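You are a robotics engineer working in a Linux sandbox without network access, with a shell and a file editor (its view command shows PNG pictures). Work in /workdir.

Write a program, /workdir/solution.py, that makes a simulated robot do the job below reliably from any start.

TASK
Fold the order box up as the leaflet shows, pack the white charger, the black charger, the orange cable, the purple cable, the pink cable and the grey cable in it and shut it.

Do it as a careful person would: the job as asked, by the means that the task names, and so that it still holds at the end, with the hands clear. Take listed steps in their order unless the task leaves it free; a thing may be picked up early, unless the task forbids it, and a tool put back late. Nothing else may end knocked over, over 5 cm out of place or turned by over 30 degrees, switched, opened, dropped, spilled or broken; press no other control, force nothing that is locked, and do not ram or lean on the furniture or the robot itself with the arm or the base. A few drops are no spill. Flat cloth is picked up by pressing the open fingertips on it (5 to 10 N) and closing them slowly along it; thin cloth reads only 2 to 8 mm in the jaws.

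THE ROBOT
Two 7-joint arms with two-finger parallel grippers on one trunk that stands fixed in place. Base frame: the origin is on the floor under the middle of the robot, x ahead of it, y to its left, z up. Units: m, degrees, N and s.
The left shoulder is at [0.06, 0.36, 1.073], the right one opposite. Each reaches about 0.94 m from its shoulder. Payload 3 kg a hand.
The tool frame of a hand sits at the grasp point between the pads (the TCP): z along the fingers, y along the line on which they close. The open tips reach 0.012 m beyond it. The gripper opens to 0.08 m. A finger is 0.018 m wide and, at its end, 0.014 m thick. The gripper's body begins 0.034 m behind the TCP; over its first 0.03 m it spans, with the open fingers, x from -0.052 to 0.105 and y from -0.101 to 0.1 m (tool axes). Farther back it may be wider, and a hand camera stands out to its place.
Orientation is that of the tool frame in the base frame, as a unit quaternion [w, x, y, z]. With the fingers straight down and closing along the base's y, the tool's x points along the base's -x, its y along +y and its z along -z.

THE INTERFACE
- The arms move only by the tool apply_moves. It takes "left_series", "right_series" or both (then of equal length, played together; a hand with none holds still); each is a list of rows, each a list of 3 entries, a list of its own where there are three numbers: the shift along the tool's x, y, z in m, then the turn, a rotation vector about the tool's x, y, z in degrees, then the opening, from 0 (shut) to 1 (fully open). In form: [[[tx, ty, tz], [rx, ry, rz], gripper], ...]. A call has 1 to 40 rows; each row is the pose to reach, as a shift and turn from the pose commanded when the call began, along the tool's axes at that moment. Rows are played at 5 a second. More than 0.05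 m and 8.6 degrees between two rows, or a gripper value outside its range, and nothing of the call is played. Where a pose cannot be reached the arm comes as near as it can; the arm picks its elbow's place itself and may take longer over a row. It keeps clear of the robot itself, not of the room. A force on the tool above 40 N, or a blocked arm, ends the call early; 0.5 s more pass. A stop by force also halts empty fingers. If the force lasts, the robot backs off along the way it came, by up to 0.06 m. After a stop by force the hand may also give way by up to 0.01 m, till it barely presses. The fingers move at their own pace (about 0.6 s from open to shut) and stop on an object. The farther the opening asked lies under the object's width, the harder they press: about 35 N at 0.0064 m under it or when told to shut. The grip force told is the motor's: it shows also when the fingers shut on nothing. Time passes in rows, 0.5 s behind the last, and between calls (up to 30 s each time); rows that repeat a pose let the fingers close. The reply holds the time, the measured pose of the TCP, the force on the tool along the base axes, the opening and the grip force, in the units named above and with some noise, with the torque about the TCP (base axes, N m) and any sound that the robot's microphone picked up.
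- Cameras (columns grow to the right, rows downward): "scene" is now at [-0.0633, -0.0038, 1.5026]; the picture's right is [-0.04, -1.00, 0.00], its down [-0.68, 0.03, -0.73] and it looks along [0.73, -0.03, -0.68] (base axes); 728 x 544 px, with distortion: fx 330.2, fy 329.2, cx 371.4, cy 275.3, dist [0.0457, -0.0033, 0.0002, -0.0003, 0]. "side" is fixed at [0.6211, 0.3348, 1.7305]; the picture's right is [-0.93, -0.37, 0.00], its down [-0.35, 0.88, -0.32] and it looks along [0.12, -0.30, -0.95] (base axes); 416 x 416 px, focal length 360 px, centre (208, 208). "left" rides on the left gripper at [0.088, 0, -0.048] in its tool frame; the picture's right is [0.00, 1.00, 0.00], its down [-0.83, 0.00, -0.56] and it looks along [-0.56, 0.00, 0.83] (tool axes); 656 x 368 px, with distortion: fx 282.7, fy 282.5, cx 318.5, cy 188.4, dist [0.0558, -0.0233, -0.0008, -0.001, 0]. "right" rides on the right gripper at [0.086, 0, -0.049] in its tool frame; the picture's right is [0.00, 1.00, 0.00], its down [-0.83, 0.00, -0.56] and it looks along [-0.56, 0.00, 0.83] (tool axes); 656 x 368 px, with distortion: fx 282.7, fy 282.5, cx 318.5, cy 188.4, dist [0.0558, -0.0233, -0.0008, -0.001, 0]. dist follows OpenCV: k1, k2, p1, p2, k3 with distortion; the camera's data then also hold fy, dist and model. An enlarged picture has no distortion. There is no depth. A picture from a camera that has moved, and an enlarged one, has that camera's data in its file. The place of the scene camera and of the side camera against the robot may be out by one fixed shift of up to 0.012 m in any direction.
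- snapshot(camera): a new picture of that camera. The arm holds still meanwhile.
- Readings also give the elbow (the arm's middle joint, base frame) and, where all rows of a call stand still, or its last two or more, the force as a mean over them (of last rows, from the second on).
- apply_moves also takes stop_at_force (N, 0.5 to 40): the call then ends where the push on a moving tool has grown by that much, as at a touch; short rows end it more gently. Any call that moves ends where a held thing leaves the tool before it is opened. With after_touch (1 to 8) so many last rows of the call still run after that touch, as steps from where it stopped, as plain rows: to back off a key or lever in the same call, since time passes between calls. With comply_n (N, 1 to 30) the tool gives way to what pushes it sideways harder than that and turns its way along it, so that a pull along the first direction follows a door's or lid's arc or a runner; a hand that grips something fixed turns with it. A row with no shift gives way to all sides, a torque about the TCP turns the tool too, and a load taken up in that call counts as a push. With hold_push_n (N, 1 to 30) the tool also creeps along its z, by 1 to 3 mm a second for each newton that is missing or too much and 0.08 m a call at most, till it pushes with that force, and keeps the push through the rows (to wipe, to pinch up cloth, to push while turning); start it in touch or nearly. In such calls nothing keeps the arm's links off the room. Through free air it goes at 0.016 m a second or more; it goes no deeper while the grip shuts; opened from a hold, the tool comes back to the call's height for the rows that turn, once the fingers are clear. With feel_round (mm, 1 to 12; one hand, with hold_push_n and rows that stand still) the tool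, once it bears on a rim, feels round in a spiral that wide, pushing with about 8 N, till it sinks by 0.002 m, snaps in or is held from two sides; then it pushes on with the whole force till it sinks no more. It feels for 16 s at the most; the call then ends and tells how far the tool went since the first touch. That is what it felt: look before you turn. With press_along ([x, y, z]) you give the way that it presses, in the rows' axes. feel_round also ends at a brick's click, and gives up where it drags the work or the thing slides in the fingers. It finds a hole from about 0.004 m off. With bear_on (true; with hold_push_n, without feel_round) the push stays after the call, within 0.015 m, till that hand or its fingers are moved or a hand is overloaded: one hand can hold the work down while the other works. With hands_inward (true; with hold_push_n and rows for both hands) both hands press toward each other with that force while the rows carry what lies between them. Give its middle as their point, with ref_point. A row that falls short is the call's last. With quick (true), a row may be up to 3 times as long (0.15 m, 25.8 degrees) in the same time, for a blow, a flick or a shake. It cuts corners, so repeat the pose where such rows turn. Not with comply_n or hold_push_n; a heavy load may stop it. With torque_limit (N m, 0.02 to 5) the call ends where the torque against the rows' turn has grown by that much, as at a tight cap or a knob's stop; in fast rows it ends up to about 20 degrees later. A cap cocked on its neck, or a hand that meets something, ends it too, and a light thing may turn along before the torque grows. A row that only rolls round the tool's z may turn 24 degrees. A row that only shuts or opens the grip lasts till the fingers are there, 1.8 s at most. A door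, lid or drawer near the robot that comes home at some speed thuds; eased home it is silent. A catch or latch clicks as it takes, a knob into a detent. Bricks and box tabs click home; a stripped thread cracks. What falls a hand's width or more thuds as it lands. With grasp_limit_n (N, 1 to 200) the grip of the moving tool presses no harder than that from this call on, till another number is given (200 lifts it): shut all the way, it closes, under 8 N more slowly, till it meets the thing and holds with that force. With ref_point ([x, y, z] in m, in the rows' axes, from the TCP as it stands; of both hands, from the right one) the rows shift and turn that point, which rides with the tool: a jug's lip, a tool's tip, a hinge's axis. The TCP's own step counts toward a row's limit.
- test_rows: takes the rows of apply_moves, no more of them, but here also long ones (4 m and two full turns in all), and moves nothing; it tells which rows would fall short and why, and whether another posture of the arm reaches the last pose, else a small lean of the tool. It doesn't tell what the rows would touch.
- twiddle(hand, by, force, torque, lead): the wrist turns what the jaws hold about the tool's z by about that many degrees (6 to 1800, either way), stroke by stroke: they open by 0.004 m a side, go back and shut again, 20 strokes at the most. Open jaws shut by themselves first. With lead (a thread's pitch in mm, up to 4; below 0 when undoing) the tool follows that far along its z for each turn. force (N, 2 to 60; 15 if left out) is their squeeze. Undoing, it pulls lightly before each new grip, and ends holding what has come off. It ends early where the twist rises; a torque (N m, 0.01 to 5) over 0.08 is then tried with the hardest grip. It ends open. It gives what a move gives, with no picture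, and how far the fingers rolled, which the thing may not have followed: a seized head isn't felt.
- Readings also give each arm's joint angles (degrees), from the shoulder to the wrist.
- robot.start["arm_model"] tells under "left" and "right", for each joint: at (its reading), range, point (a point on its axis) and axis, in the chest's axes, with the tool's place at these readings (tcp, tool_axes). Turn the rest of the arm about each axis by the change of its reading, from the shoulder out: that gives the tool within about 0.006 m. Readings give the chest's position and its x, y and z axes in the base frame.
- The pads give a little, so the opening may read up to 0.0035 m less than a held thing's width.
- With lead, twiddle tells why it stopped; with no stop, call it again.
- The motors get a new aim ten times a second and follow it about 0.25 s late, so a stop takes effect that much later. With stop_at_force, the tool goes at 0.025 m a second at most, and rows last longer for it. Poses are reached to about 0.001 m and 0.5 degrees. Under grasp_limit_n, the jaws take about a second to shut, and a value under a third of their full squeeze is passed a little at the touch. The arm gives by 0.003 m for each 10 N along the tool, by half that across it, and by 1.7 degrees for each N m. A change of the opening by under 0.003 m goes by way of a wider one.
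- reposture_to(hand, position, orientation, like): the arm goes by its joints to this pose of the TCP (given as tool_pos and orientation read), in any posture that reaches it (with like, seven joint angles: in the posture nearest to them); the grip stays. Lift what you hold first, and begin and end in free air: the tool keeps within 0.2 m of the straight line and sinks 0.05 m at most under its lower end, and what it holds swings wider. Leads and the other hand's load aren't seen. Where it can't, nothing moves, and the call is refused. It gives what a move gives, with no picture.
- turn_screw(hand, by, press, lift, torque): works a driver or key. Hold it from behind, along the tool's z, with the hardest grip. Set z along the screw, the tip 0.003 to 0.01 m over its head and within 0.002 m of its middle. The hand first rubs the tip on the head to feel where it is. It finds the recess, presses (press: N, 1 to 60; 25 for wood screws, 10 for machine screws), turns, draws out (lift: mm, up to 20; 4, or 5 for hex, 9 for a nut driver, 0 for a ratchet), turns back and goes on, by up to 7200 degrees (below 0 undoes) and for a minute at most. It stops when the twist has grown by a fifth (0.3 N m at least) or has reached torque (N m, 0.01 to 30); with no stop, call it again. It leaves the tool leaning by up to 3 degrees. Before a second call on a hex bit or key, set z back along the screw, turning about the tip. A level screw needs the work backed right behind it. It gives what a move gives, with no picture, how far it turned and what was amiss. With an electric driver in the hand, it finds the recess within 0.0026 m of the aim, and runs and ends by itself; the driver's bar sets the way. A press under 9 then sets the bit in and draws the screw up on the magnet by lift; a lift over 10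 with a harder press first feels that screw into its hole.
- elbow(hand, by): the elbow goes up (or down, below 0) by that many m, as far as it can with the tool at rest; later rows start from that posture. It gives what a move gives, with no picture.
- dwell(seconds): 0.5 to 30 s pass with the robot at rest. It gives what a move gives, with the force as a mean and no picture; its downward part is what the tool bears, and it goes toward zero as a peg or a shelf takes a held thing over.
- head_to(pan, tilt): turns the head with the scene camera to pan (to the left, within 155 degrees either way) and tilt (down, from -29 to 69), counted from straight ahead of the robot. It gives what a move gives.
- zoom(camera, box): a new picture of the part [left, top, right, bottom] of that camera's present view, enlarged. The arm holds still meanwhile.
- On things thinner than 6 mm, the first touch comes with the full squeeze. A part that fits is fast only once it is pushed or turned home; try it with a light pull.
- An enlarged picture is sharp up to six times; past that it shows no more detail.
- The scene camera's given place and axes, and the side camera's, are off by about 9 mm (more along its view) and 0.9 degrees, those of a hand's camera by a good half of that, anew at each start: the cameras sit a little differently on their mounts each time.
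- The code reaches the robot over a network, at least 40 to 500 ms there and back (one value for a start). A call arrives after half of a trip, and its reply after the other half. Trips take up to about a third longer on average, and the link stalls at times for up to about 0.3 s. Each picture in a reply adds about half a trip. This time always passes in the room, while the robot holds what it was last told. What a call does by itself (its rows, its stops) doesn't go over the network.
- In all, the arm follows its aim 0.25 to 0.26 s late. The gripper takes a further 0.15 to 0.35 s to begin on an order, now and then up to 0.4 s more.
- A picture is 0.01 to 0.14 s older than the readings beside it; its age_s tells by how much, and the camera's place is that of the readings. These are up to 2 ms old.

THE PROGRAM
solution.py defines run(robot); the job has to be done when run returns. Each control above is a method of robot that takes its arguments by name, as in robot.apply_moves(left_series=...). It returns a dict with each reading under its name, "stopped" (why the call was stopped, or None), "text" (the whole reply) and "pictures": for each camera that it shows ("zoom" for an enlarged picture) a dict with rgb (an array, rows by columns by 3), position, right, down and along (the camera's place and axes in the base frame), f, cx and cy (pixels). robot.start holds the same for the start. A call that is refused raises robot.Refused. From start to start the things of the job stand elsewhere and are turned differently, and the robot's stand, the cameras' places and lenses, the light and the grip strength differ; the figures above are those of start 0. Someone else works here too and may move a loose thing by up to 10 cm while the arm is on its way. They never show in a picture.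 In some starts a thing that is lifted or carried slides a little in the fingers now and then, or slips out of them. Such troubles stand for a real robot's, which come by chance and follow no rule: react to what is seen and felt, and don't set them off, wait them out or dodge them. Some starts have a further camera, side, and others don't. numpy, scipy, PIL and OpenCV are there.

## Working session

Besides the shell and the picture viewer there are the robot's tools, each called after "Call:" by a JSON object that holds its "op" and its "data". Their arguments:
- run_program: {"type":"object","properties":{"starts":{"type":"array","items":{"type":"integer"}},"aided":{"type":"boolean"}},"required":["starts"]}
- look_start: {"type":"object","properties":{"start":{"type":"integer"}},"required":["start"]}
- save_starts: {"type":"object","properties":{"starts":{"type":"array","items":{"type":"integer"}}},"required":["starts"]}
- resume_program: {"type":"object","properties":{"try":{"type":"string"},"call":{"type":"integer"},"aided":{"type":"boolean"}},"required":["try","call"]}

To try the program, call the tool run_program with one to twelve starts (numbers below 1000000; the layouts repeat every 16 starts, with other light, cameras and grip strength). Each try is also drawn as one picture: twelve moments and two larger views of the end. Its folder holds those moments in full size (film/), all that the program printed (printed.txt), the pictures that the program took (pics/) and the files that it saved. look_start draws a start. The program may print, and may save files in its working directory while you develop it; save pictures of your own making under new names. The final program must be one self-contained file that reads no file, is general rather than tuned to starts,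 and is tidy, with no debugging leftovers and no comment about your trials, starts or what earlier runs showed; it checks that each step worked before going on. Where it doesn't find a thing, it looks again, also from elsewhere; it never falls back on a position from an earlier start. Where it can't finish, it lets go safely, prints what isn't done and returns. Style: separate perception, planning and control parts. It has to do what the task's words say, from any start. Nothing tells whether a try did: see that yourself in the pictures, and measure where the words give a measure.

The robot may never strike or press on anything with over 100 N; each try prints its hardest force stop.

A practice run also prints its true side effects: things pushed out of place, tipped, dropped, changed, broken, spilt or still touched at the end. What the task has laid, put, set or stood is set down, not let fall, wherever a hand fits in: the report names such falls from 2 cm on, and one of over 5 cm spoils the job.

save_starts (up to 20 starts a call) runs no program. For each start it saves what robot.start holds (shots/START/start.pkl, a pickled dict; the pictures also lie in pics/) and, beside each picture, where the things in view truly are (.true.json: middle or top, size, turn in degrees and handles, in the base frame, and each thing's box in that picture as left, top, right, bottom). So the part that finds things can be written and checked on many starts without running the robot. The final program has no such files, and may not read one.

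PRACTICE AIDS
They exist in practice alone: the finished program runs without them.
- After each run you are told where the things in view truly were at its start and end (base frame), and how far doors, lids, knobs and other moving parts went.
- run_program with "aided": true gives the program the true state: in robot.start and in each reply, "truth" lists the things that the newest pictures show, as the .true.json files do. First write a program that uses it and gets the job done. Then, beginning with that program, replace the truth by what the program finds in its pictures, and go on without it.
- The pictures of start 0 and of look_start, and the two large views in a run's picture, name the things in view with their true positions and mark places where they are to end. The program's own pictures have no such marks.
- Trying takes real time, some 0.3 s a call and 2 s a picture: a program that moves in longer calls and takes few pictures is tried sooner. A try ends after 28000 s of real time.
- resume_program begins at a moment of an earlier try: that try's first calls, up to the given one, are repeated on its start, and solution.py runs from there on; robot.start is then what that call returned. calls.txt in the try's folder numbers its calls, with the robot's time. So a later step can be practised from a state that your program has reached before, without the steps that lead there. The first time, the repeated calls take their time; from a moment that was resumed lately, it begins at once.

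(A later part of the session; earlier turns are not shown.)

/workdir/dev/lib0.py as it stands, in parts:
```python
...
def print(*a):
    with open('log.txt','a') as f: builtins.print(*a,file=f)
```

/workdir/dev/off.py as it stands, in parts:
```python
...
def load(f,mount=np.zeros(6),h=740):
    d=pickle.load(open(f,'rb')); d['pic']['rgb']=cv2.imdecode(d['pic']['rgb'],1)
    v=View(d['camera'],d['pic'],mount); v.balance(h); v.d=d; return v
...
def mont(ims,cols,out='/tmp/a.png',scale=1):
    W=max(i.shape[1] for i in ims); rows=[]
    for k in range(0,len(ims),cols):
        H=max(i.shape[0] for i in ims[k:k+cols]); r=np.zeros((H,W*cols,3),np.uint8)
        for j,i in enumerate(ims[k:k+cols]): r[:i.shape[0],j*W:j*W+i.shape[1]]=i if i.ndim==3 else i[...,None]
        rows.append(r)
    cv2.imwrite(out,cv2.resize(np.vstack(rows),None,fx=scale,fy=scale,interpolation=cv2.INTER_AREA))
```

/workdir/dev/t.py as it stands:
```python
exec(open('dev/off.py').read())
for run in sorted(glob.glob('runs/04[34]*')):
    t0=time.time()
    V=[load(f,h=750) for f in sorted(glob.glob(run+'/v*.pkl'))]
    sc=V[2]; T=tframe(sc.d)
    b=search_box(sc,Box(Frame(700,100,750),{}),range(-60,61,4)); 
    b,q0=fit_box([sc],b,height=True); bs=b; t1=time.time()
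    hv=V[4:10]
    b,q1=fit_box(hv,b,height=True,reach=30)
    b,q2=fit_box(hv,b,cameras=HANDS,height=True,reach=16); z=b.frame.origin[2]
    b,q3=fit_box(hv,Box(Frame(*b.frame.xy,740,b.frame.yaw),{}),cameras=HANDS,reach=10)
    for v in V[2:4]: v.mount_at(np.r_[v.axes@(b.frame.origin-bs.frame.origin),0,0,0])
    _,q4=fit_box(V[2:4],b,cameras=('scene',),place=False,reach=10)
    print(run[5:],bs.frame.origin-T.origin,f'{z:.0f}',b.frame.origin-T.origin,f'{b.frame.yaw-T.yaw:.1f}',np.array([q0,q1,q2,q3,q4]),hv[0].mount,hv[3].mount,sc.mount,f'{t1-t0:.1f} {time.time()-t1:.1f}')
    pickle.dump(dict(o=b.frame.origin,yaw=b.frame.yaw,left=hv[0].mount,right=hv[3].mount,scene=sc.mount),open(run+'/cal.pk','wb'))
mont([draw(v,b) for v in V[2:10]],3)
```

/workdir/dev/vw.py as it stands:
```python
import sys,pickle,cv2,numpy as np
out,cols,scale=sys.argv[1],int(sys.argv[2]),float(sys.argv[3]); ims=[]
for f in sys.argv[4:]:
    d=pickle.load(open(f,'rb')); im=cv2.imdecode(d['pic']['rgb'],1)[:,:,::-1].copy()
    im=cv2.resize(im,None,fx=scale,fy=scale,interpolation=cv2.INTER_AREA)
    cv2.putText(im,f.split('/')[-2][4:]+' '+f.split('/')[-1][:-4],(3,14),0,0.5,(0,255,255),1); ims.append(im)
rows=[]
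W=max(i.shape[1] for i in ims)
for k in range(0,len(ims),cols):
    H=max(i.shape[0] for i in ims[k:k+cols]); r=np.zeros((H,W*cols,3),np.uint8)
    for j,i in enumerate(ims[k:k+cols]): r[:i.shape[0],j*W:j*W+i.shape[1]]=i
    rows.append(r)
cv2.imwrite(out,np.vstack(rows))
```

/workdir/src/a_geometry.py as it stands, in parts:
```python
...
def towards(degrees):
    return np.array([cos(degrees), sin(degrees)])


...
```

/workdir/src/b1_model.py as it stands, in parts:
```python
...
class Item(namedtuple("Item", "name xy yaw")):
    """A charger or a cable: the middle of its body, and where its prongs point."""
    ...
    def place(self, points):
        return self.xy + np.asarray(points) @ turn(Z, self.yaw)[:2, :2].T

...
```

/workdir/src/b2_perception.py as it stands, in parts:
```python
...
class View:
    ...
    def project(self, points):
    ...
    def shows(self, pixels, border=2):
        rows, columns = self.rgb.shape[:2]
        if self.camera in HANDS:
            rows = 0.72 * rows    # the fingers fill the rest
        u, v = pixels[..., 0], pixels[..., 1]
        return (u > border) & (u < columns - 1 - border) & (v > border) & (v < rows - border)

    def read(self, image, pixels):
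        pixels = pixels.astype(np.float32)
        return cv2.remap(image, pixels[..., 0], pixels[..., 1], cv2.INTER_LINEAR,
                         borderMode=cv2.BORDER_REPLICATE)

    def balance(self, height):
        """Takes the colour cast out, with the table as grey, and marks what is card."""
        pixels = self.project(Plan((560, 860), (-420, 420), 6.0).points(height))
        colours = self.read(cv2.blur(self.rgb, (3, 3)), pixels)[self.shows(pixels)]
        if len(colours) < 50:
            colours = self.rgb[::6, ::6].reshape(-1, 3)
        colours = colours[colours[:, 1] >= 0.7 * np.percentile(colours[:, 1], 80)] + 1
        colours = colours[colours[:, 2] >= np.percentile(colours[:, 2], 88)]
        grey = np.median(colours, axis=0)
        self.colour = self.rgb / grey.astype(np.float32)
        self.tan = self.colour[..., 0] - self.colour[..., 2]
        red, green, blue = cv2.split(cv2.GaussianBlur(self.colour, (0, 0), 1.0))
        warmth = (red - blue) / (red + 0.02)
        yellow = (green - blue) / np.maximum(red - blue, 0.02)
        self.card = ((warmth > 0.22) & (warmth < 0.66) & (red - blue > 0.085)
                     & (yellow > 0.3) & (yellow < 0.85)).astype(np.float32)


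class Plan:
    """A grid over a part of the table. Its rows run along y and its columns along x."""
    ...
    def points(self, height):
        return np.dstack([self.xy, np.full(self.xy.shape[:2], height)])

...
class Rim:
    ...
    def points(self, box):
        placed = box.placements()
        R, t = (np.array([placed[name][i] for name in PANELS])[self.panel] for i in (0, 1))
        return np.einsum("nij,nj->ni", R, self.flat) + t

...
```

```bash
cd /workdir && for i in 11 12 13 14; do echo "#### e$i"; cat dev/e$i.py; done; cat dev/kin.py dev/t3.py; ls runs; cat runs/042*/calls.txt | cut -c1-110 | tail -100
```

```text
#### e11
def run(robot):
    b=Bot(robot); b.snap('right'); fine(b); rep(b,'s')
    b.move(left=[T(b,0,130,200,yaw=-90,gap=80,ax=-25)],right=[T(b,-40,-83,22,ay=-15,gap=24)])
    b.move(right=[T(b,-40,-83,22,ay=-15,gap=0)]+W*3,grasp_limit_n=200)
    C=np.array([0.64,0.05]); Y=70
    old=b.B; b.B=Frame(C,Y)
    p,R,g=flappose(b,0,0,0,50,50)
    b.repo('left',p+[0,0,0.12],R,like=[-30,40,20,145,91,76,-100]); print(b.last['left_joint angles'])
    pts=[]
    for u in np.linspace(0.1,1,10):
        b.B=Frame(old.o[:2]*(1-u)+C*u,old.yaw*(1-u)+Y*u); pts.append(T(b,-40,-83,23,ay=-15,gap=0))
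    b.move(right=pts+W*2,ang=4); b.snap('scene'); rep(b,'moved'); fine(b)
    b.move(left=[flappose(b,0,0,0,50,50),flappose(b,0,0,0,50)]+W); b.snap('left'); rep(b,'at flap'); print(b.last['left_joint angles'])
    b.move(left=[flappose(b,0,0,0,0)]+W*3); rep(b,'pinched')
    b.move(left=[flappose(b,a,a/30,0,0) for a in range(5,91,5)]+W*3); b.snap('scene'); rep(b,'bw90');print(b.last['left_joint angles']); lidang(b)
    b.move(left=[flappose(b,a,3,0,0) for a in range(85,49,-5)]+[flappose(b,50,3,a,0) for a in range(7,120,7)]+W*3); b.snap('scene'); rep(b,'fl119');print(b.last['left_joint angles']); lidang(b)
    b.move(left=[flappose(b,48,1,a,0) for a in range(112,60,-7)]+[flappose(b,48,1,63,24)]+W*3+[flappose(b,48,1,63,24,110)]); b.snap('scene'); rep(b,'rel')
    b.move(right=[T(b,-40,-83,23,ay=-15,gap=30)]+W*3+[T(b,-40,-83,90,ay=-15,gap=30),T(b,-200,-20,160,gap=60)]); b.snap('side'); b.snap('scene'); rep(b,'free')
    fine(b); bw,lid=lidang(b)
    P=lambda sx,*a: wingpose(b,sx,bw,lid,*a)
    b.repo('right',*P(-1,0,60,70)[:2],like=[-4,31,8,139,92,85,-32]); print(b.last['right_joint angles'])
    b.move(left=[(b.B(230,230,180),None,None),P(1,0,60,70)]); print(b.last['left_joint angles'])
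    b.snap('left');b.snap('right')
    b.move(left=[P(1,0,60,70),P(1,0,60),P(1,0,0)]+W*4,right=[P(-1,0,60,70),P(-1,0,60),P(-1,0,0)]+W*4); b.snap('scene'); rep(b,'wings')
    for h,sx in(('left',1),('right',-1)):
        b.move(**{h:[P(sx,w,0) for w in range(7,106,7)]+W*2}); b.snap('scene'); rep(b,'w105'); print(b.last[h+'_joint angles'])
        b.move(**{h:[P(sx,w,0) for w in range(98,55,-7)]+[P(sx,56,24)]+W*3+[P(sx,56,24,50),P(sx,30,24,70),P(sx,0,0,70)]}); rep(b,'rel')
    b.snap('scene'); rep(b,'end'); lidang(b)
#### e12
def H(p,z,yaw,gap,tilt=0):
    R=rz(yaw)@ry(-tilt)@R0
    return (np.array([p[0],p[1],0.74+z/1000])-R[:,2]*TIP/1000,R,gap/80)
def run(robot):
    b=Bot(robot); b.snap('scene'); fine(b); rep(b,'s')
    items={'white':((0.91,-0.201),-64),'black':((0.62,-0.296),-2),'orange':((0.661,-0.453),-118),'purple':((0.867,-0.306),-79),'pink':((0.776,-0.293),168),'grey':((0.639,-0.378),163)}
    slots={'white':(0,-36),'black':(0,42),'orange':(-48,-36),'purple':(48,-36),'pink':(-48,42),'grey':(48,42)}
    b.move(right=[(b.cmd['right'][0]+[0,-0.05,0.15],None,None)])
    b.repo('right',*H((0.6,-0.2),150,0,60)[:2])
    def pick(p,yaw,tilt=0,gap=55):
        b.move(right=[H(p,90,yaw,gap,tilt)],step=0.045,ang=8.4); b.snap('right')
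        b.move(right=[H(p,20,yaw,gap,tilt),H(p,5,yaw,gap,tilt),W[0],H(p,5,yaw,0,tilt)]+W*2+[H(p,90,yaw,0,tilt)]); print('gap',b.last['right_finger_gap'],b.last['right_force'])
    for n,(p,yaw) in items.items():
        yaw=(yaw+90)%180-90
        if n in('white','purple'):
            y2=yaw+90; t=20 if n=='white' else 8
            pick(p,y2,t,80); p=(0.74,-0.17); yaw=-40
            b.move(right=[H(p,90,50,0,t),H(p,15,50,0,t),H(p,5.5,50,0,t),W[0],H(p,5.5,50,80,t)]+W*2+[H(p,90,50,80,t)])
        pick(p,yaw)
        x,y=slots[n]; g=b.last['right_finger_gap']*1000+6; k=dict(yaw=-90,ay=-np.sign(x)*5)
        b.move(right=[T(b,x,y,90,**k),T(b,x,y,25,**k),T(b,x,y,10,**k)]+W*3); rep(b,n)
        b.move(right=[T(b,x,y,10,gap=g,**k)]+W*2+[T(b,x*0.9,y,90,gap=g,**k)]); b.snap('right'); rep(b,n)
        print({k[:3]:(np.round(b.B.inv(t['centre'])).tolist(),t['yaw']) for k,t in b.T.items() if 'cable' in k or 'charger' in k})
#### e13
def run(robot):
    b=Bot(robot); b.snap('scene'); fine(b); rep(b,'s')
    bw,lid=28.7,4.4
    b.move(right=[T(b,-150,40,200,yaw=-90)],left=[(b.B(190,220,130),None,0)])
    def CP(sx,bw,lid,x,dy=0,n=22):
        p,R,g=clamppose(b,sx,bw,lid,x,n=n); return p+b.B.R[:,1]*dy/1000,R,g
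    def PP(L,w=3): return dict(left=[CP(1,*a) for a in L]+W*w,right=[CP(-1,*a) for a in L]+W*w)
    b.repo('right',*clamppose(b,-1,bw,lid,190)[:2],like=[0,33,19,154,126,85,-120]); print(b.last['right_joint angles'])
    b.move(**PP([(bw,lid,170),(bw,lid,125,0,14)]),ang=8)
    b.move(**PP([(bw,lid,103,0,14),(bw,lid,88,0,22),(bw,lid,83)]),step=0.005); b.snap('scene'); rep(b,'clamp')
    b.move(**PP([(a,lid+(a-30)/10,83,-(a-30)/6) for a in range(35,91,5)])); b.snap('side'); rep(b,'up'); lidang(b)
    for a0 in (10,20,30,40):
        b.move(**PP([(90,a,83,-10-(a-10)*0.7) for a in (a0+3,a0+6,a0+10)])); b.snap('side'); rep(b,f'{a0+10}'); lidang(b); b.snap('left')
    b.move(**PP([(90,a,83,-40) for a in range(53,69,3)])); b.snap('side'); rep(b,'68'); lidang(b); b.snap('left')
    b.move(**PP([(90,68,95,-40),(90,68,130,-40)]),step=0.01); b.snap('side'); rep(b,'rel'); lidang(b); b.snap('left')
#### e14
def run(robot):
    b=Bot(robot); b.snap('side'); fine(b); rep(b,'s')
    def L(phi,dy=0,dz=0):
        zB=53+71*np.tan(np.radians(phi))+dz
        return T(b,0,88+dy,zB-33.8,yaw=-180,gap=80,ax=-25,off=(0,40))
    def R(y,z): return T(b,-25,y,z,yaw=90,ax=8,ay=-28,off=(-TH,HW))
    b.move(left=[(b.B(170,40,250),None,1)],right=[(b.B(-170,0,250),None,0)])
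    b.repo('left',*L(23,10,170)[:2]); print(b.last['left_joint angles'])
    b.repo('right',b.B(-180,-120,250),R(0,0)[1]); print(b.last['right_joint angles'])
    b.snap('side');rep(b,'repo');b.move(left=[L(23,6,80),L(23,6,10)],right=[R(-125,130),R(-118,72)])
    b.move(left=[L(20.5,2)]+W*3,step=0.004); b.snap('right'); rep(b,'hold')
    hy,hz=86.5-163.5*cosd(20.5),51.5+163.5*sind(20.5)
    for a0 in (35,50,65):
        b.move(right=[R(hy-42*cosd(a)+1,hz-42*sind(a)-11) for a in (a0+5,a0+10,a0+15)]+W*3,step=0.004); b.snap('right'); rep(b,f'a{a0+15}')
    for ph in (17,14,10):
        b.move(left=[L(ph,0,-1)]+W*3,step=0.004); b.snap('right'); rep(b,f'phi{ph}')
    b.move(right=[R(-110,62),R(-130,100)]); b.snap('right'); rep(b,'out')
    for dz in (3,-3,-8):
        b.move(left=[L(0,-1,dz)]+W*3,step=0.004); b.snap('right'); rep(b,f'dz{dz}')
    b.move(left=[L(0,5,10),L(0,30,100)]); b.snap('right'); rep(b,'free')
    robot.dwell(seconds=10); b.snap('right'); rep(b,'later'); b.snap('left'); rep(b,'later')
import numpy as np, pickle
from scipy.spatial.transform import Rotation as Ro
def rot(axis,deg):
    a=np.asarray(axis,float); a=a/np.linalg.norm(a); t=np.radians(deg)
    K=np.array([[0,-a[2],a[1]],[a[2],0,-a[0]],[-a[1],a[0],0]])
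    return np.eye(3)+np.sin(t)*K+(1-np.cos(t))*K@K
class Arm:
    def __init__(s,start,hand):
        m=start['arm_model'][hand]
        s.at=np.array(m['at']); s.rng=np.array(m['range']); c=np.array(start['chest position'])
        s.pt=np.array(m['point'])+c; s.ax=np.array(m['axis']); s.tcp=np.array(m['tcp'])+c; s.R=np.array(m['tool_axes']).T
    def fk(s,q):
        R=np.eye(3);t=np.zeros(3);P=[];A=[]
        for i in range(7):
            p=R@s.pt[i]+t;a=R@s.ax[i];P.append(p);A.append(a)
            Q=rot(a,q[i]-s.at[i]);R=Q@R;t=Q@(t-p)+p
        return R@s.tcp+t,R@s.R,np.array(P),np.array(A)
    def ik(s,p,R,q0=None,it=80):
        q=np.array(s.at if q0 is None else q0,float)
        for k in range(it):
            pp,RR,P,A=s.fk(q)
            e=np.r_[p-pp,0.3*Ro.from_matrix(R@RR.T).as_rotvec()]
            if np.linalg.norm(e)<2e-4: break
            J=np.vstack([np.cross(A,pp-P).T,0.3*A.T])
            mid=s.rng.mean(1);half=(s.rng[:,1]-s.rng[:,0])/2
            w=np.clip(1-(np.abs(q-mid)/half)**8,0.02,1)
            dq=w*((J).T@np.linalg.solve((J*w)@J.T+1e-4*np.eye(6),e))
            dq=np.degrees(dq); dq*=min(1,15/np.abs(dq).max())
            q=np.clip(q+dq,s.rng[:,0],s.rng[:,1])
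        return q,np.linalg.norm(e)
if __name__=='__main__':
    np.set_printoptions(precision=3,suppress=True,linewidth=200)
    d=pickle.load(open('shots/0/start.pkl','rb'))
    R0=np.diag([-1.,1,-1])
    for h in('left','right'):
        a=Arm(d,h)
        for y in (0.45,0.3,0.15,0,-0.15,-0.3,-0.45):
            out=[]
            for z in (0.76,0.86,0.96):
                best=0
                for x in np.arange(0.4,1.0,0.01):
                    q,e=a.ik(np.array([x,y,z]),R0)
                    if e<1e-3: best=x
                out.append(round(best,2))
            print(h,y,out)
exec(open('dev/off.py').read())
ims=[]
for s,k in ((0,3),(4,3),(14,3),(6,3),(0,10),(13,10),(12,10),(0,11),(6,11),(15,11)):
    run=glob.glob(f'runs/04[34]_start{s}')[0]
    c=pickle.load(open(run+'/cal.pk','rb'))
    fs=sorted(glob.glob(run+'/v*.pkl')); TR=pickle.load(open(fs[-1],'rb'))['truth']
    f=fs[k]; v=load(f,c[f.split('_')[-1][:-4]])
    for n in GOODS:
        t=TR[n]; xy=np.array(t['centre'][:2])*1000-8.5*towards(t['yaw'])*(GOODS[n] is CHARGER)
        plan=Plan(xy[0]+[-50,50],xy[1]+[-50,50],0.75); lv=740+GOODS[n].height*(1 if n[0]=='w' else .5)
        col=plan.of(v,v.colour,lv); im=np.clip(col*190,0,255).astype(np.uint8)[:,:,::-1].copy()
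        ev=evidence_of(n,col,plan.cell); ev=cv2.cvtColor(np.clip(ev*(127 if n[0]=='w' else 255)+(127 if n[0]=='w' else 0),0,255).astype(np.uint8),cv2.COLOR_GRAY2BGR)
        for z,cc in((740,(255,0,0)),(740+GOODS[n].height,(0,0,255))):
            o=shadow(v,raised(Item(n,xy,t['yaw']).body(),z),lv); cv2.polylines(ev,[np.round((o-plan.corner)/plan.cell*8).astype(np.int32)],True,cc,1,cv2.LINE_AA,3)
        ims+=[im,ev]
mont(ims,12)
for s in (4,7,9):
    run=glob.glob(f'runs/04[34]_start{s}')[0]; c=pickle.load(open(run+'/cal.pk','rb')); b=Box(Frame(*c['o'],c['yaw']),{})
    for f in sorted(glob.glob(run+'/v*.pkl'))[4:10]:
        v=load(f,c[f.split('_')[-1][:-4]]); r=Rim(v,b,3); m=r.misses(b); print(f[-22:],r.expected,len(m),np.percentile(abs(m),[50,90]),v.d['pic']['age_s'],v.rgb[0,0]/v.colour[0,0])
002_start0
003_start0
004_start0
005_start2
006_start2
007_start2
008_start2
009_start2
010_start2
011_start10
012_start10
013_start2
014_start2
015_start2
016_start2
017_start2
018_start2
019_start2
020_start2
021_start2
022_start2
023_start2
024_start2
025_start2
026_start2
027_start2
028_start2
029_start2
030_start2
031_start2
032_start2
033_start2
034_start2
035_start2
036_start2
037_start2
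038_start2
039_start2
040_start2
041_start2
042_start2
043_start0
043_start1
043_start2
043_start3
043_start4
043_start5
043_start6
043_start7
044_start10
044_start11
044_start12
044_start13
044_start14
044_start15
044_start8
044_start9
192 402.0 s apply_moves
193 405.5 s apply_moves
194 405.5 s snapshot
195 409.2 s apply_moves
196 412.8 s apply_moves
197 415.0 s apply_moves
198 415.1 s snapshot
199 417.3 s apply_moves
200 417.4 s snapshot
201 420.8 s apply_moves
202 425.4 s apply_moves
203 427.5 s apply_moves
204 427.6 s snapshot
205 431.1 s apply_moves
206 431.2 s snapshot
207 434.8 s apply_moves
208 439.8 s apply_moves
209 441.7 s apply_moves
210 441.8 s snapshot
211 445.0 s apply_moves
212 445.1 s snapshot
213 449.4 s apply_moves
214 453.9 s apply_moves
215 457.3 s apply_moves
216 457.3 s snapshot
217 461.0 s apply_moves
218 464.7 s apply_moves
219 466.9 s apply_moves
220 467.0 s snapshot
221 469.9 s apply_moves
222 470.0 s snapshot
223 473.4 s apply_moves
224 478.0 s apply_moves
225 480.0 s apply_moves
226 480.1 s snapshot
227 482.7 s apply_moves
228 482.7 s snapshot
229 486.4 s apply_moves
230 491.7 s apply_moves
231 494.4 s apply_moves
232 494.4 s snapshot
233 494.6 s snapshot
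234 496.9 s apply_moves
235 501.9 s reposture_to
236 505.7 s apply_moves
237 509.1 s apply_moves
238 509.1 s snapshot
239 512.8 s apply_moves
240 512.8 s snapshot
241 514.6 s apply_moves
242 514.7 s snapshot
243 514.8 s snapshot
244 516.6 s apply_moves
245 516.7 s snapshot
246 516.8 s snapshot
247 518.6 s apply_moves
248 518.7 s snapshot
249 518.8 s snapshot
250 520.7 s apply_moves
251 520.7 s snapshot
252 520.9 s snapshot
253 523.3 s apply_moves
254 523.4 s snapshot
255 523.5 s snapshot
256 525.9 s apply_moves
257 525.9 s snapshot
258 526.1 s snapshot
259 526.2 s snapshot
260 528.6 s apply_moves
261 531.7 s reposture_to
262 536.7 s reposture_to
263 536.8 s snapshot
264 539.4 s apply_moves
265 541.4 s apply_moves
266 541.4 s snapshot
267 544.3 s apply_moves
268 544.3 s snapshot
269 546.2 s apply_moves
270 546.2 s snapshot
271 548.1 s apply_moves
272 548.1 s snapshot
273 549.8 s apply_moves
274 549.8 s snapshot
275 551.4 s apply_moves
276 551.5 s snapshot
277 553.1 s apply_moves
278 553.2 s snapshot
279 554.6 s apply_moves
280 554.7 s snapshot
281 556.5 s apply_moves
282 556.6 s snapshot
283 558.2 s apply_moves
284 558.3 s snapshot
285 559.9 s apply_moves
286 559.9 s snapshot
287 561.7 s apply_moves
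288 561.8 s snapshot
289 572.4 s dwell
290 572.5 s snapshot
291 572.6 s snapshot
```

View /workdir/start0/pics/000_scene.png

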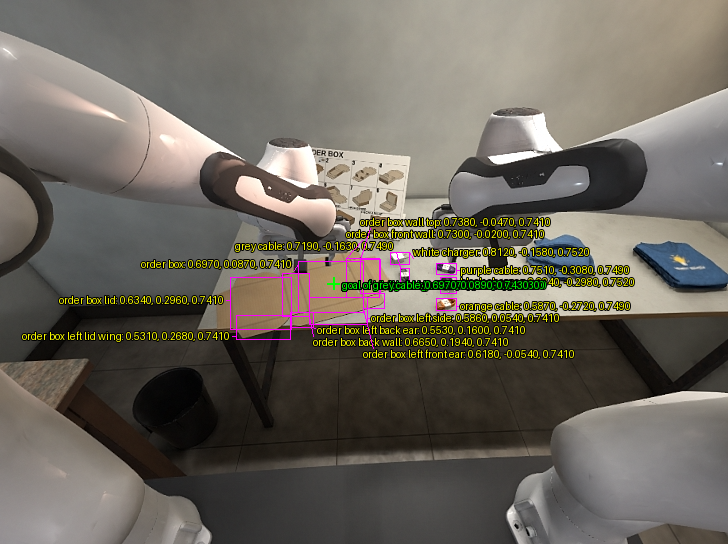

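```bash
cd /workdir && python3 dev/vw.py /tmp/a.png 3 0.62 runs/043_start{0,1,4,6}/v006_scene.pkl runs/044_start{9,14}/v006_scene.pkl && python3 dev/vw.py /tmp/b.png 3 0.9 runs/043_start0/v02[135]_right.pkl runs/043_start6/v02[135]_right.pkl runs/044_start13/v02[135]_right.pkl && python3 -c "
import pickle,cv2
d=pickle.load(open('runs/043_start0/v006_scene.pkl','rb'));print({k:v for k,v in d['pic'].items() if k!='rgb'},cv2.imdecode(d['pic']['rgb'],1).shape); print(list(d['truth']))"
```

```text
{'position': array([-6.5100e-02, -1.0000e-04,  1.4997e+00]), 'right': array([-9.e-04, -1.e+00,  0.e+00]), 'down': array([-7.057e-01,  6.000e-04, -7.085e-01]), 'along': array([ 7.085e-01, -6.000e-04, -7.057e-01]), 'f': 926.0, 'cx': 171.8, 'cy': 265.9, 'age_s': 0.122} (543, 728, 3)
['order box', 'white charger', 'inside', 'black charger', 'orange cable', 'purple cable', 'pink cable', 'grey cable', 'left back ear', 'left side', 'back wall', 'left lid wing', 'left front ear', 'lid', 'front wall', 'wall top']
```

View /tmp/a.png

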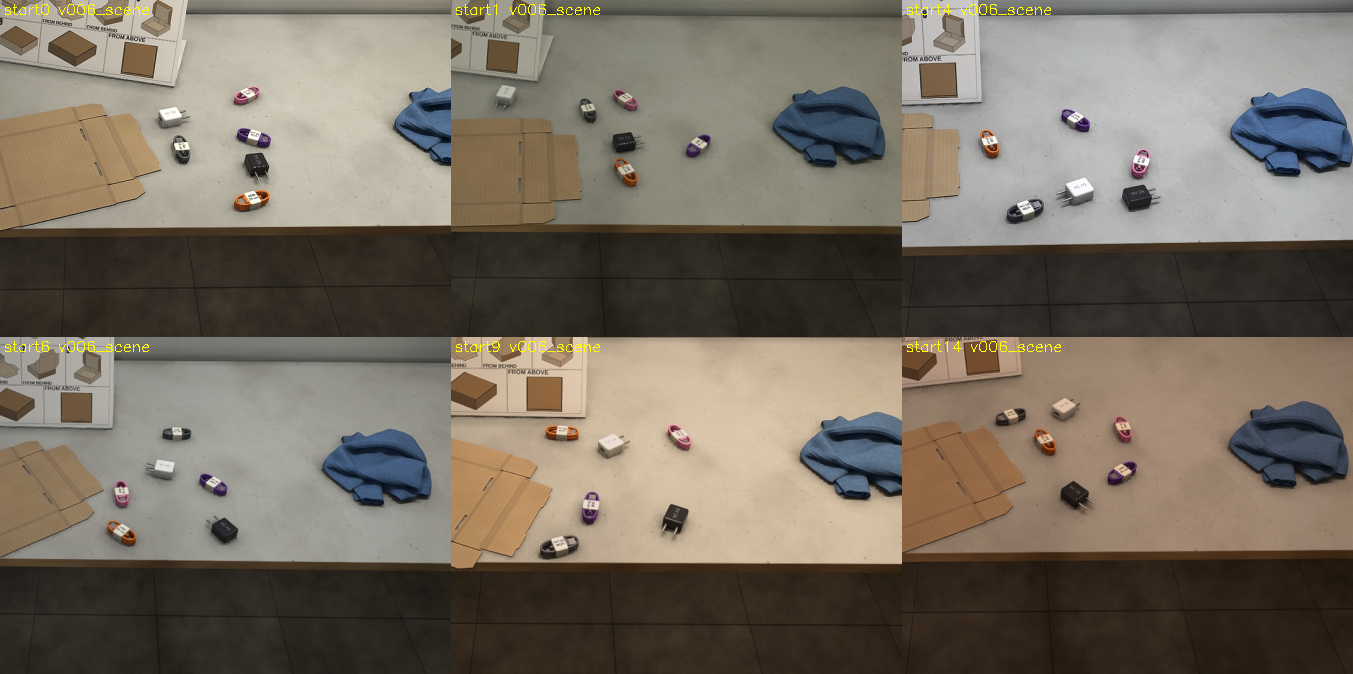

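View /tmp/b.png

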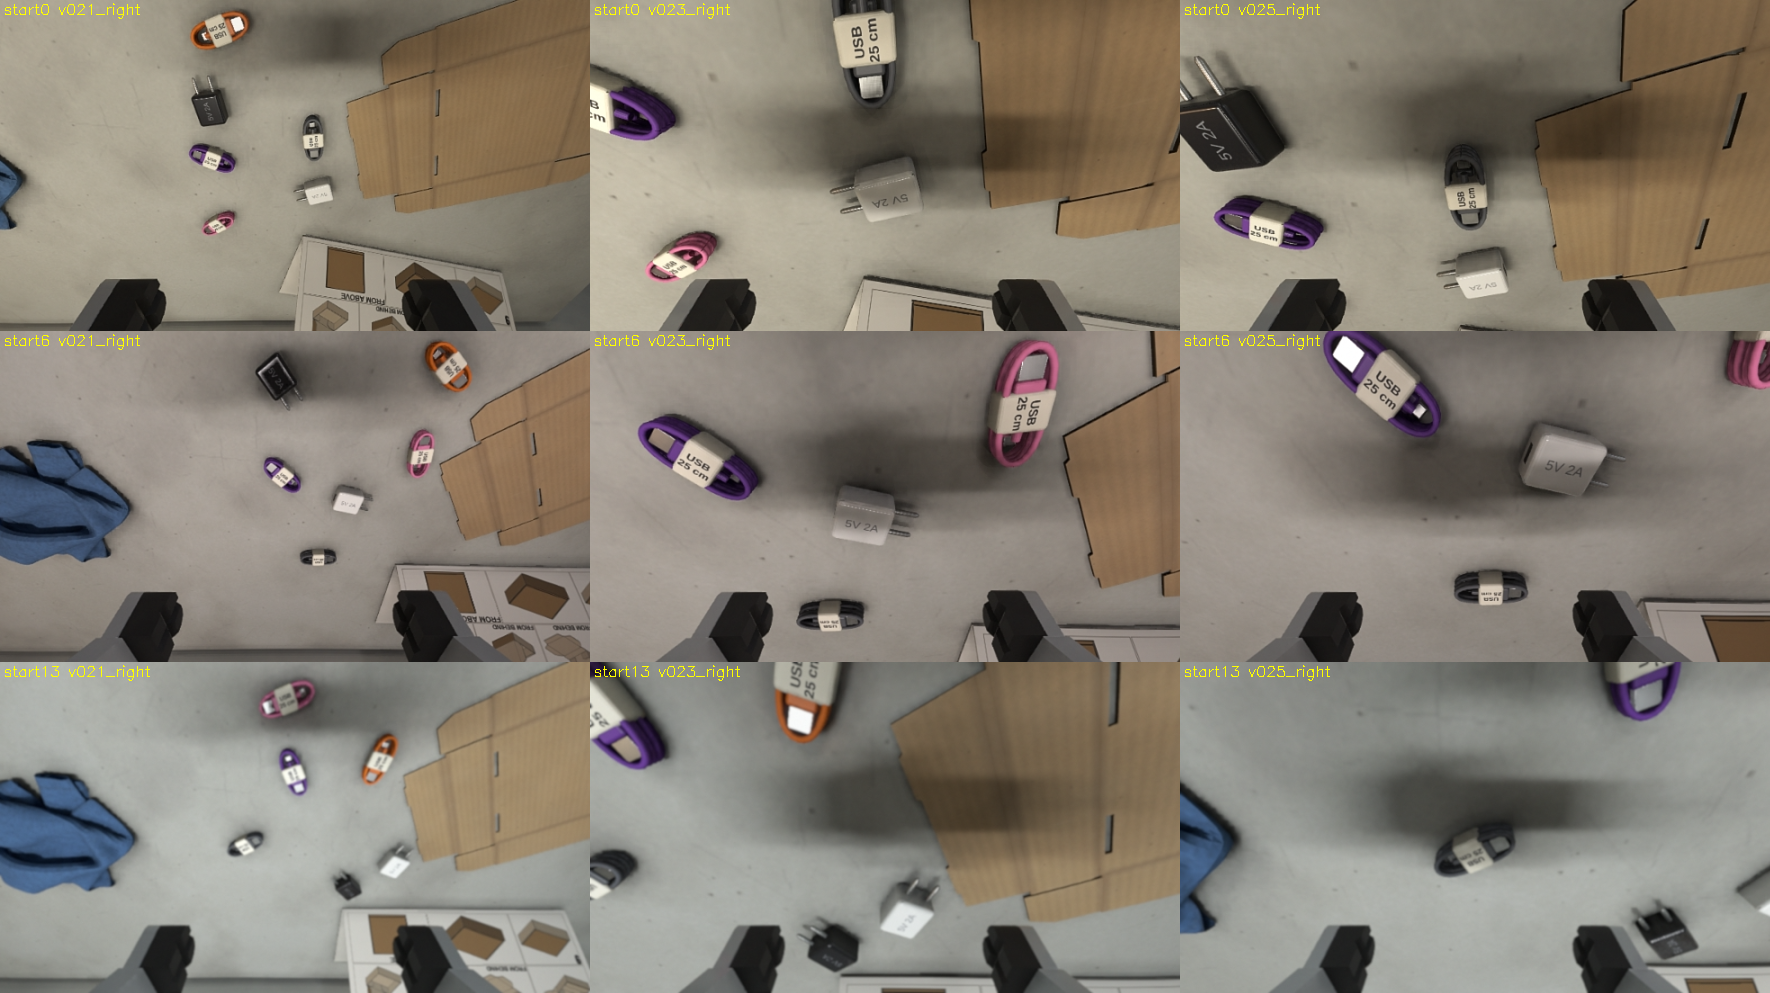

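```bash
cd /workdir && python3 - <<'E'
import re
p='src/b2_perception.py'; s=open(p).read()
a=s.index('    def balance(self, height):'); b=s.index('        self.colour = self.rgb / grey')
s=s[:a]+'''    def balance(self, height):
        """Takes the colour cast out, with the table as grey, and marks what is card."""
        smooth = cv2.blur(self.rgb, (3, 3))
        pixels = self.project(Plan((560, 1000), (-420, 520), 5.0).points(height))
        colours = self.read(smooth, pixels)[self.shows(pixels)]
        if len(colours) < 400:
            colours = smooth[::4, ::4].reshape(-1, 3)
        colours = colours[colours[:, 1] >= 0.7 * np.percentile(colours[:, 1], 80)] + 1
        colours = colours[colours[:, 2] >= np.percentile(colours[:, 2], 88)]
        grey = np.median(colours, axis=0)
'''+s[b:]
open(p,'w').write(s)
E
cat > dev/t4.py <<'E'
exec(open('dev/off.py').read())
# mean top-down look of each item, in its own frame, at two levels
ims=[]
acc={}
for run in sorted(glob.glob('runs/04[34]*')):
    c=pickle.load(open(run+'/cal.pk','rb'))
    fs=sorted(glob.glob(run+'/v*.pkl')); TR=pickle.load(open(fs[-1],'rb'))['truth']
    for k in (7,8,9,10,11,12):
        f=fs[k]; v=load(f,c['right'])
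        for n in GOODS:
            t=TR[n]; xy=np.array(t['centre'][:2])*1000-8.5*towards(t['yaw'])*(GOODS[n] is CHARGER)
            if not v.shows(v.project(np.r_[xy,750]),30): continue
            sl=(xy-v.position[:2])/(v.position[2]-750)
            if np.linalg.norm(sl)>0.35: continue
            g=Plan((-45,45),(-30,30),0.33).xy; P=Item(n,xy,t['yaw']).place(g)
            im=v.read(v.colour,v.project(np.dstack([P,np.full(g.shape[:2],740+GOODS[n].height*0.8)])))
            im=np.clip(im*190,0,255).astype(np.uint8)[:,:,::-1].copy()
            for x in range(-40,41,10): im[:6,int((x+45)/.33)]=255
            for y in range(-20,21,10): im[int((y+30)/.33),:6]=255
            acc.setdefault(n,[]).append((np.linalg.norm(sl),im))
for n in GOODS:
    a=[i for _,i in sorted(acc.get(n,[]),key=lambda t:t[0])[:5]]; ims+=a+[np.zeros((10,10,3),np.uint8)]*(5-len(a))
mont(ims,5)
E
python3 dev/t.py | cut -c1-120; python3 dev/t4.py
```

```text
043_start0 [ 8.32 19.67  1.37] 746 [0.39 1.   0.  ] 0.4 [0.9  0.37 0.99 0.99 0.93] [-0.43  6.77  4.17  0.18 -0.63  0.56]
043_start1 [4.46 4.5  9.82] 748 [ 0.18 -0.55  0.  ] 0.8 [0.71 0.64 1.   1.   0.75] [-1.49 -5.8   7.8  -0.35 -0.21  0.16]
043_start2 [-0.8   1.35  2.42] 740 [ 0.38 -1.01  0.  ] 0.4 [0.99 0.65 1.   1.   1.  ] [-0.39 -3.61 -2.3   0.23  0.24  0.
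043_start3 [10.02 -5.96  7.66] 737 [ 0.46 -0.95  0.  ] -0.1 [0.73 0.68 0.97 0.97 0.91] [ 0.32 -1.51  1.59 -0.18  0.17  0
043_start4 [-12.91  26.5  -13.03] 737 [-0.52  0.    0.  ] -0.6 [0.93 0.55 1.   1.   1.  ] [ 4.03  2.66  1.28 -0.07  0.28
043_start5 [-15.77 -21.97   1.19] 744 [-0.37 -0.25  0.  ] 0.3 [0.98 0.59 1.   1.   0.98] [ 0.85 -3.06 -5.95 -0.68  0.02 
043_start6 [ 18.65 -11.15  -4.5 ] 742 [-0.54  1.18  0.  ] -0.0 [0.96 0.74 1.   1.   0.97] [-1.02 -4.75  0.51  0.07 -0.63
043_start7 [ -3.    -8.59 -17.71] 743 [0.06 0.49 0.  ] 0.5 [0.96 0.45 1.   1.   1.  ] [ 1.3   0.24 12.22  0.26 -0.46  0.
044_start10 [ -0.24 -10.68   2.52] 741 [ 0.05 -0.42  0.  ] 0.3 [0.98 0.66 1.   1.   1.  ] [ 1.95 -0.75 -4.25  0.18  0.64
044_start11 [ 7.39 -6.24  7.47] 741 [-0.14 -1.14  0.  ] 0.5 [0.97 0.51 0.99 0.99 0.98] [-1.92  4.8   1.26  0.31  0.39  0
044_start12 [-11.49  27.41  14.96] 738 [-0.66 -0.62  0.  ] -0.1 [0.96 0.38 1.   1.   1.  ] [ 5.44  7.36 -0.83  0.63  0.1
044_start13 [ -2.81 -25.62  37.04] 738 [-0.19 -0.46  0.  ] 0.1 [0.65 0.53 1.   1.   0.95] [-0.7  -1.05 -3.57 -0.04  0.24
044_start14 [ 5.98 11.97 41.31] 737 [-0.32  0.82  0.  ] 0.2 [0.62 0.86 1.   1.   0.95] [-0.49 -0.87 -1.27 -0.22  0.01  0
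044_start15 [19.93 -0.48 25.43] 744 [-0.09  0.37  0.  ] 0.7 [0.66 0.37 1.   1.   0.83] [ 0.71  2.73 14.    0.27 -0.45  0
044_start8 [-12.58   3.86  19.18] 736 [-0.54  0.44  0.  ] 0.6 [1.   0.58 1.   1.   1.  ] [-0.97 -2.98 -7.43  0.09  0.06 
044_start9 [ -3.41 -10.63  24.82] 740 [-0.8  -1.17  0.  ] 0.7 [0.94 0.48 0.99 0.99 0.95] [ 0.46 -7.75  5.95 -0.2   0.43 
```

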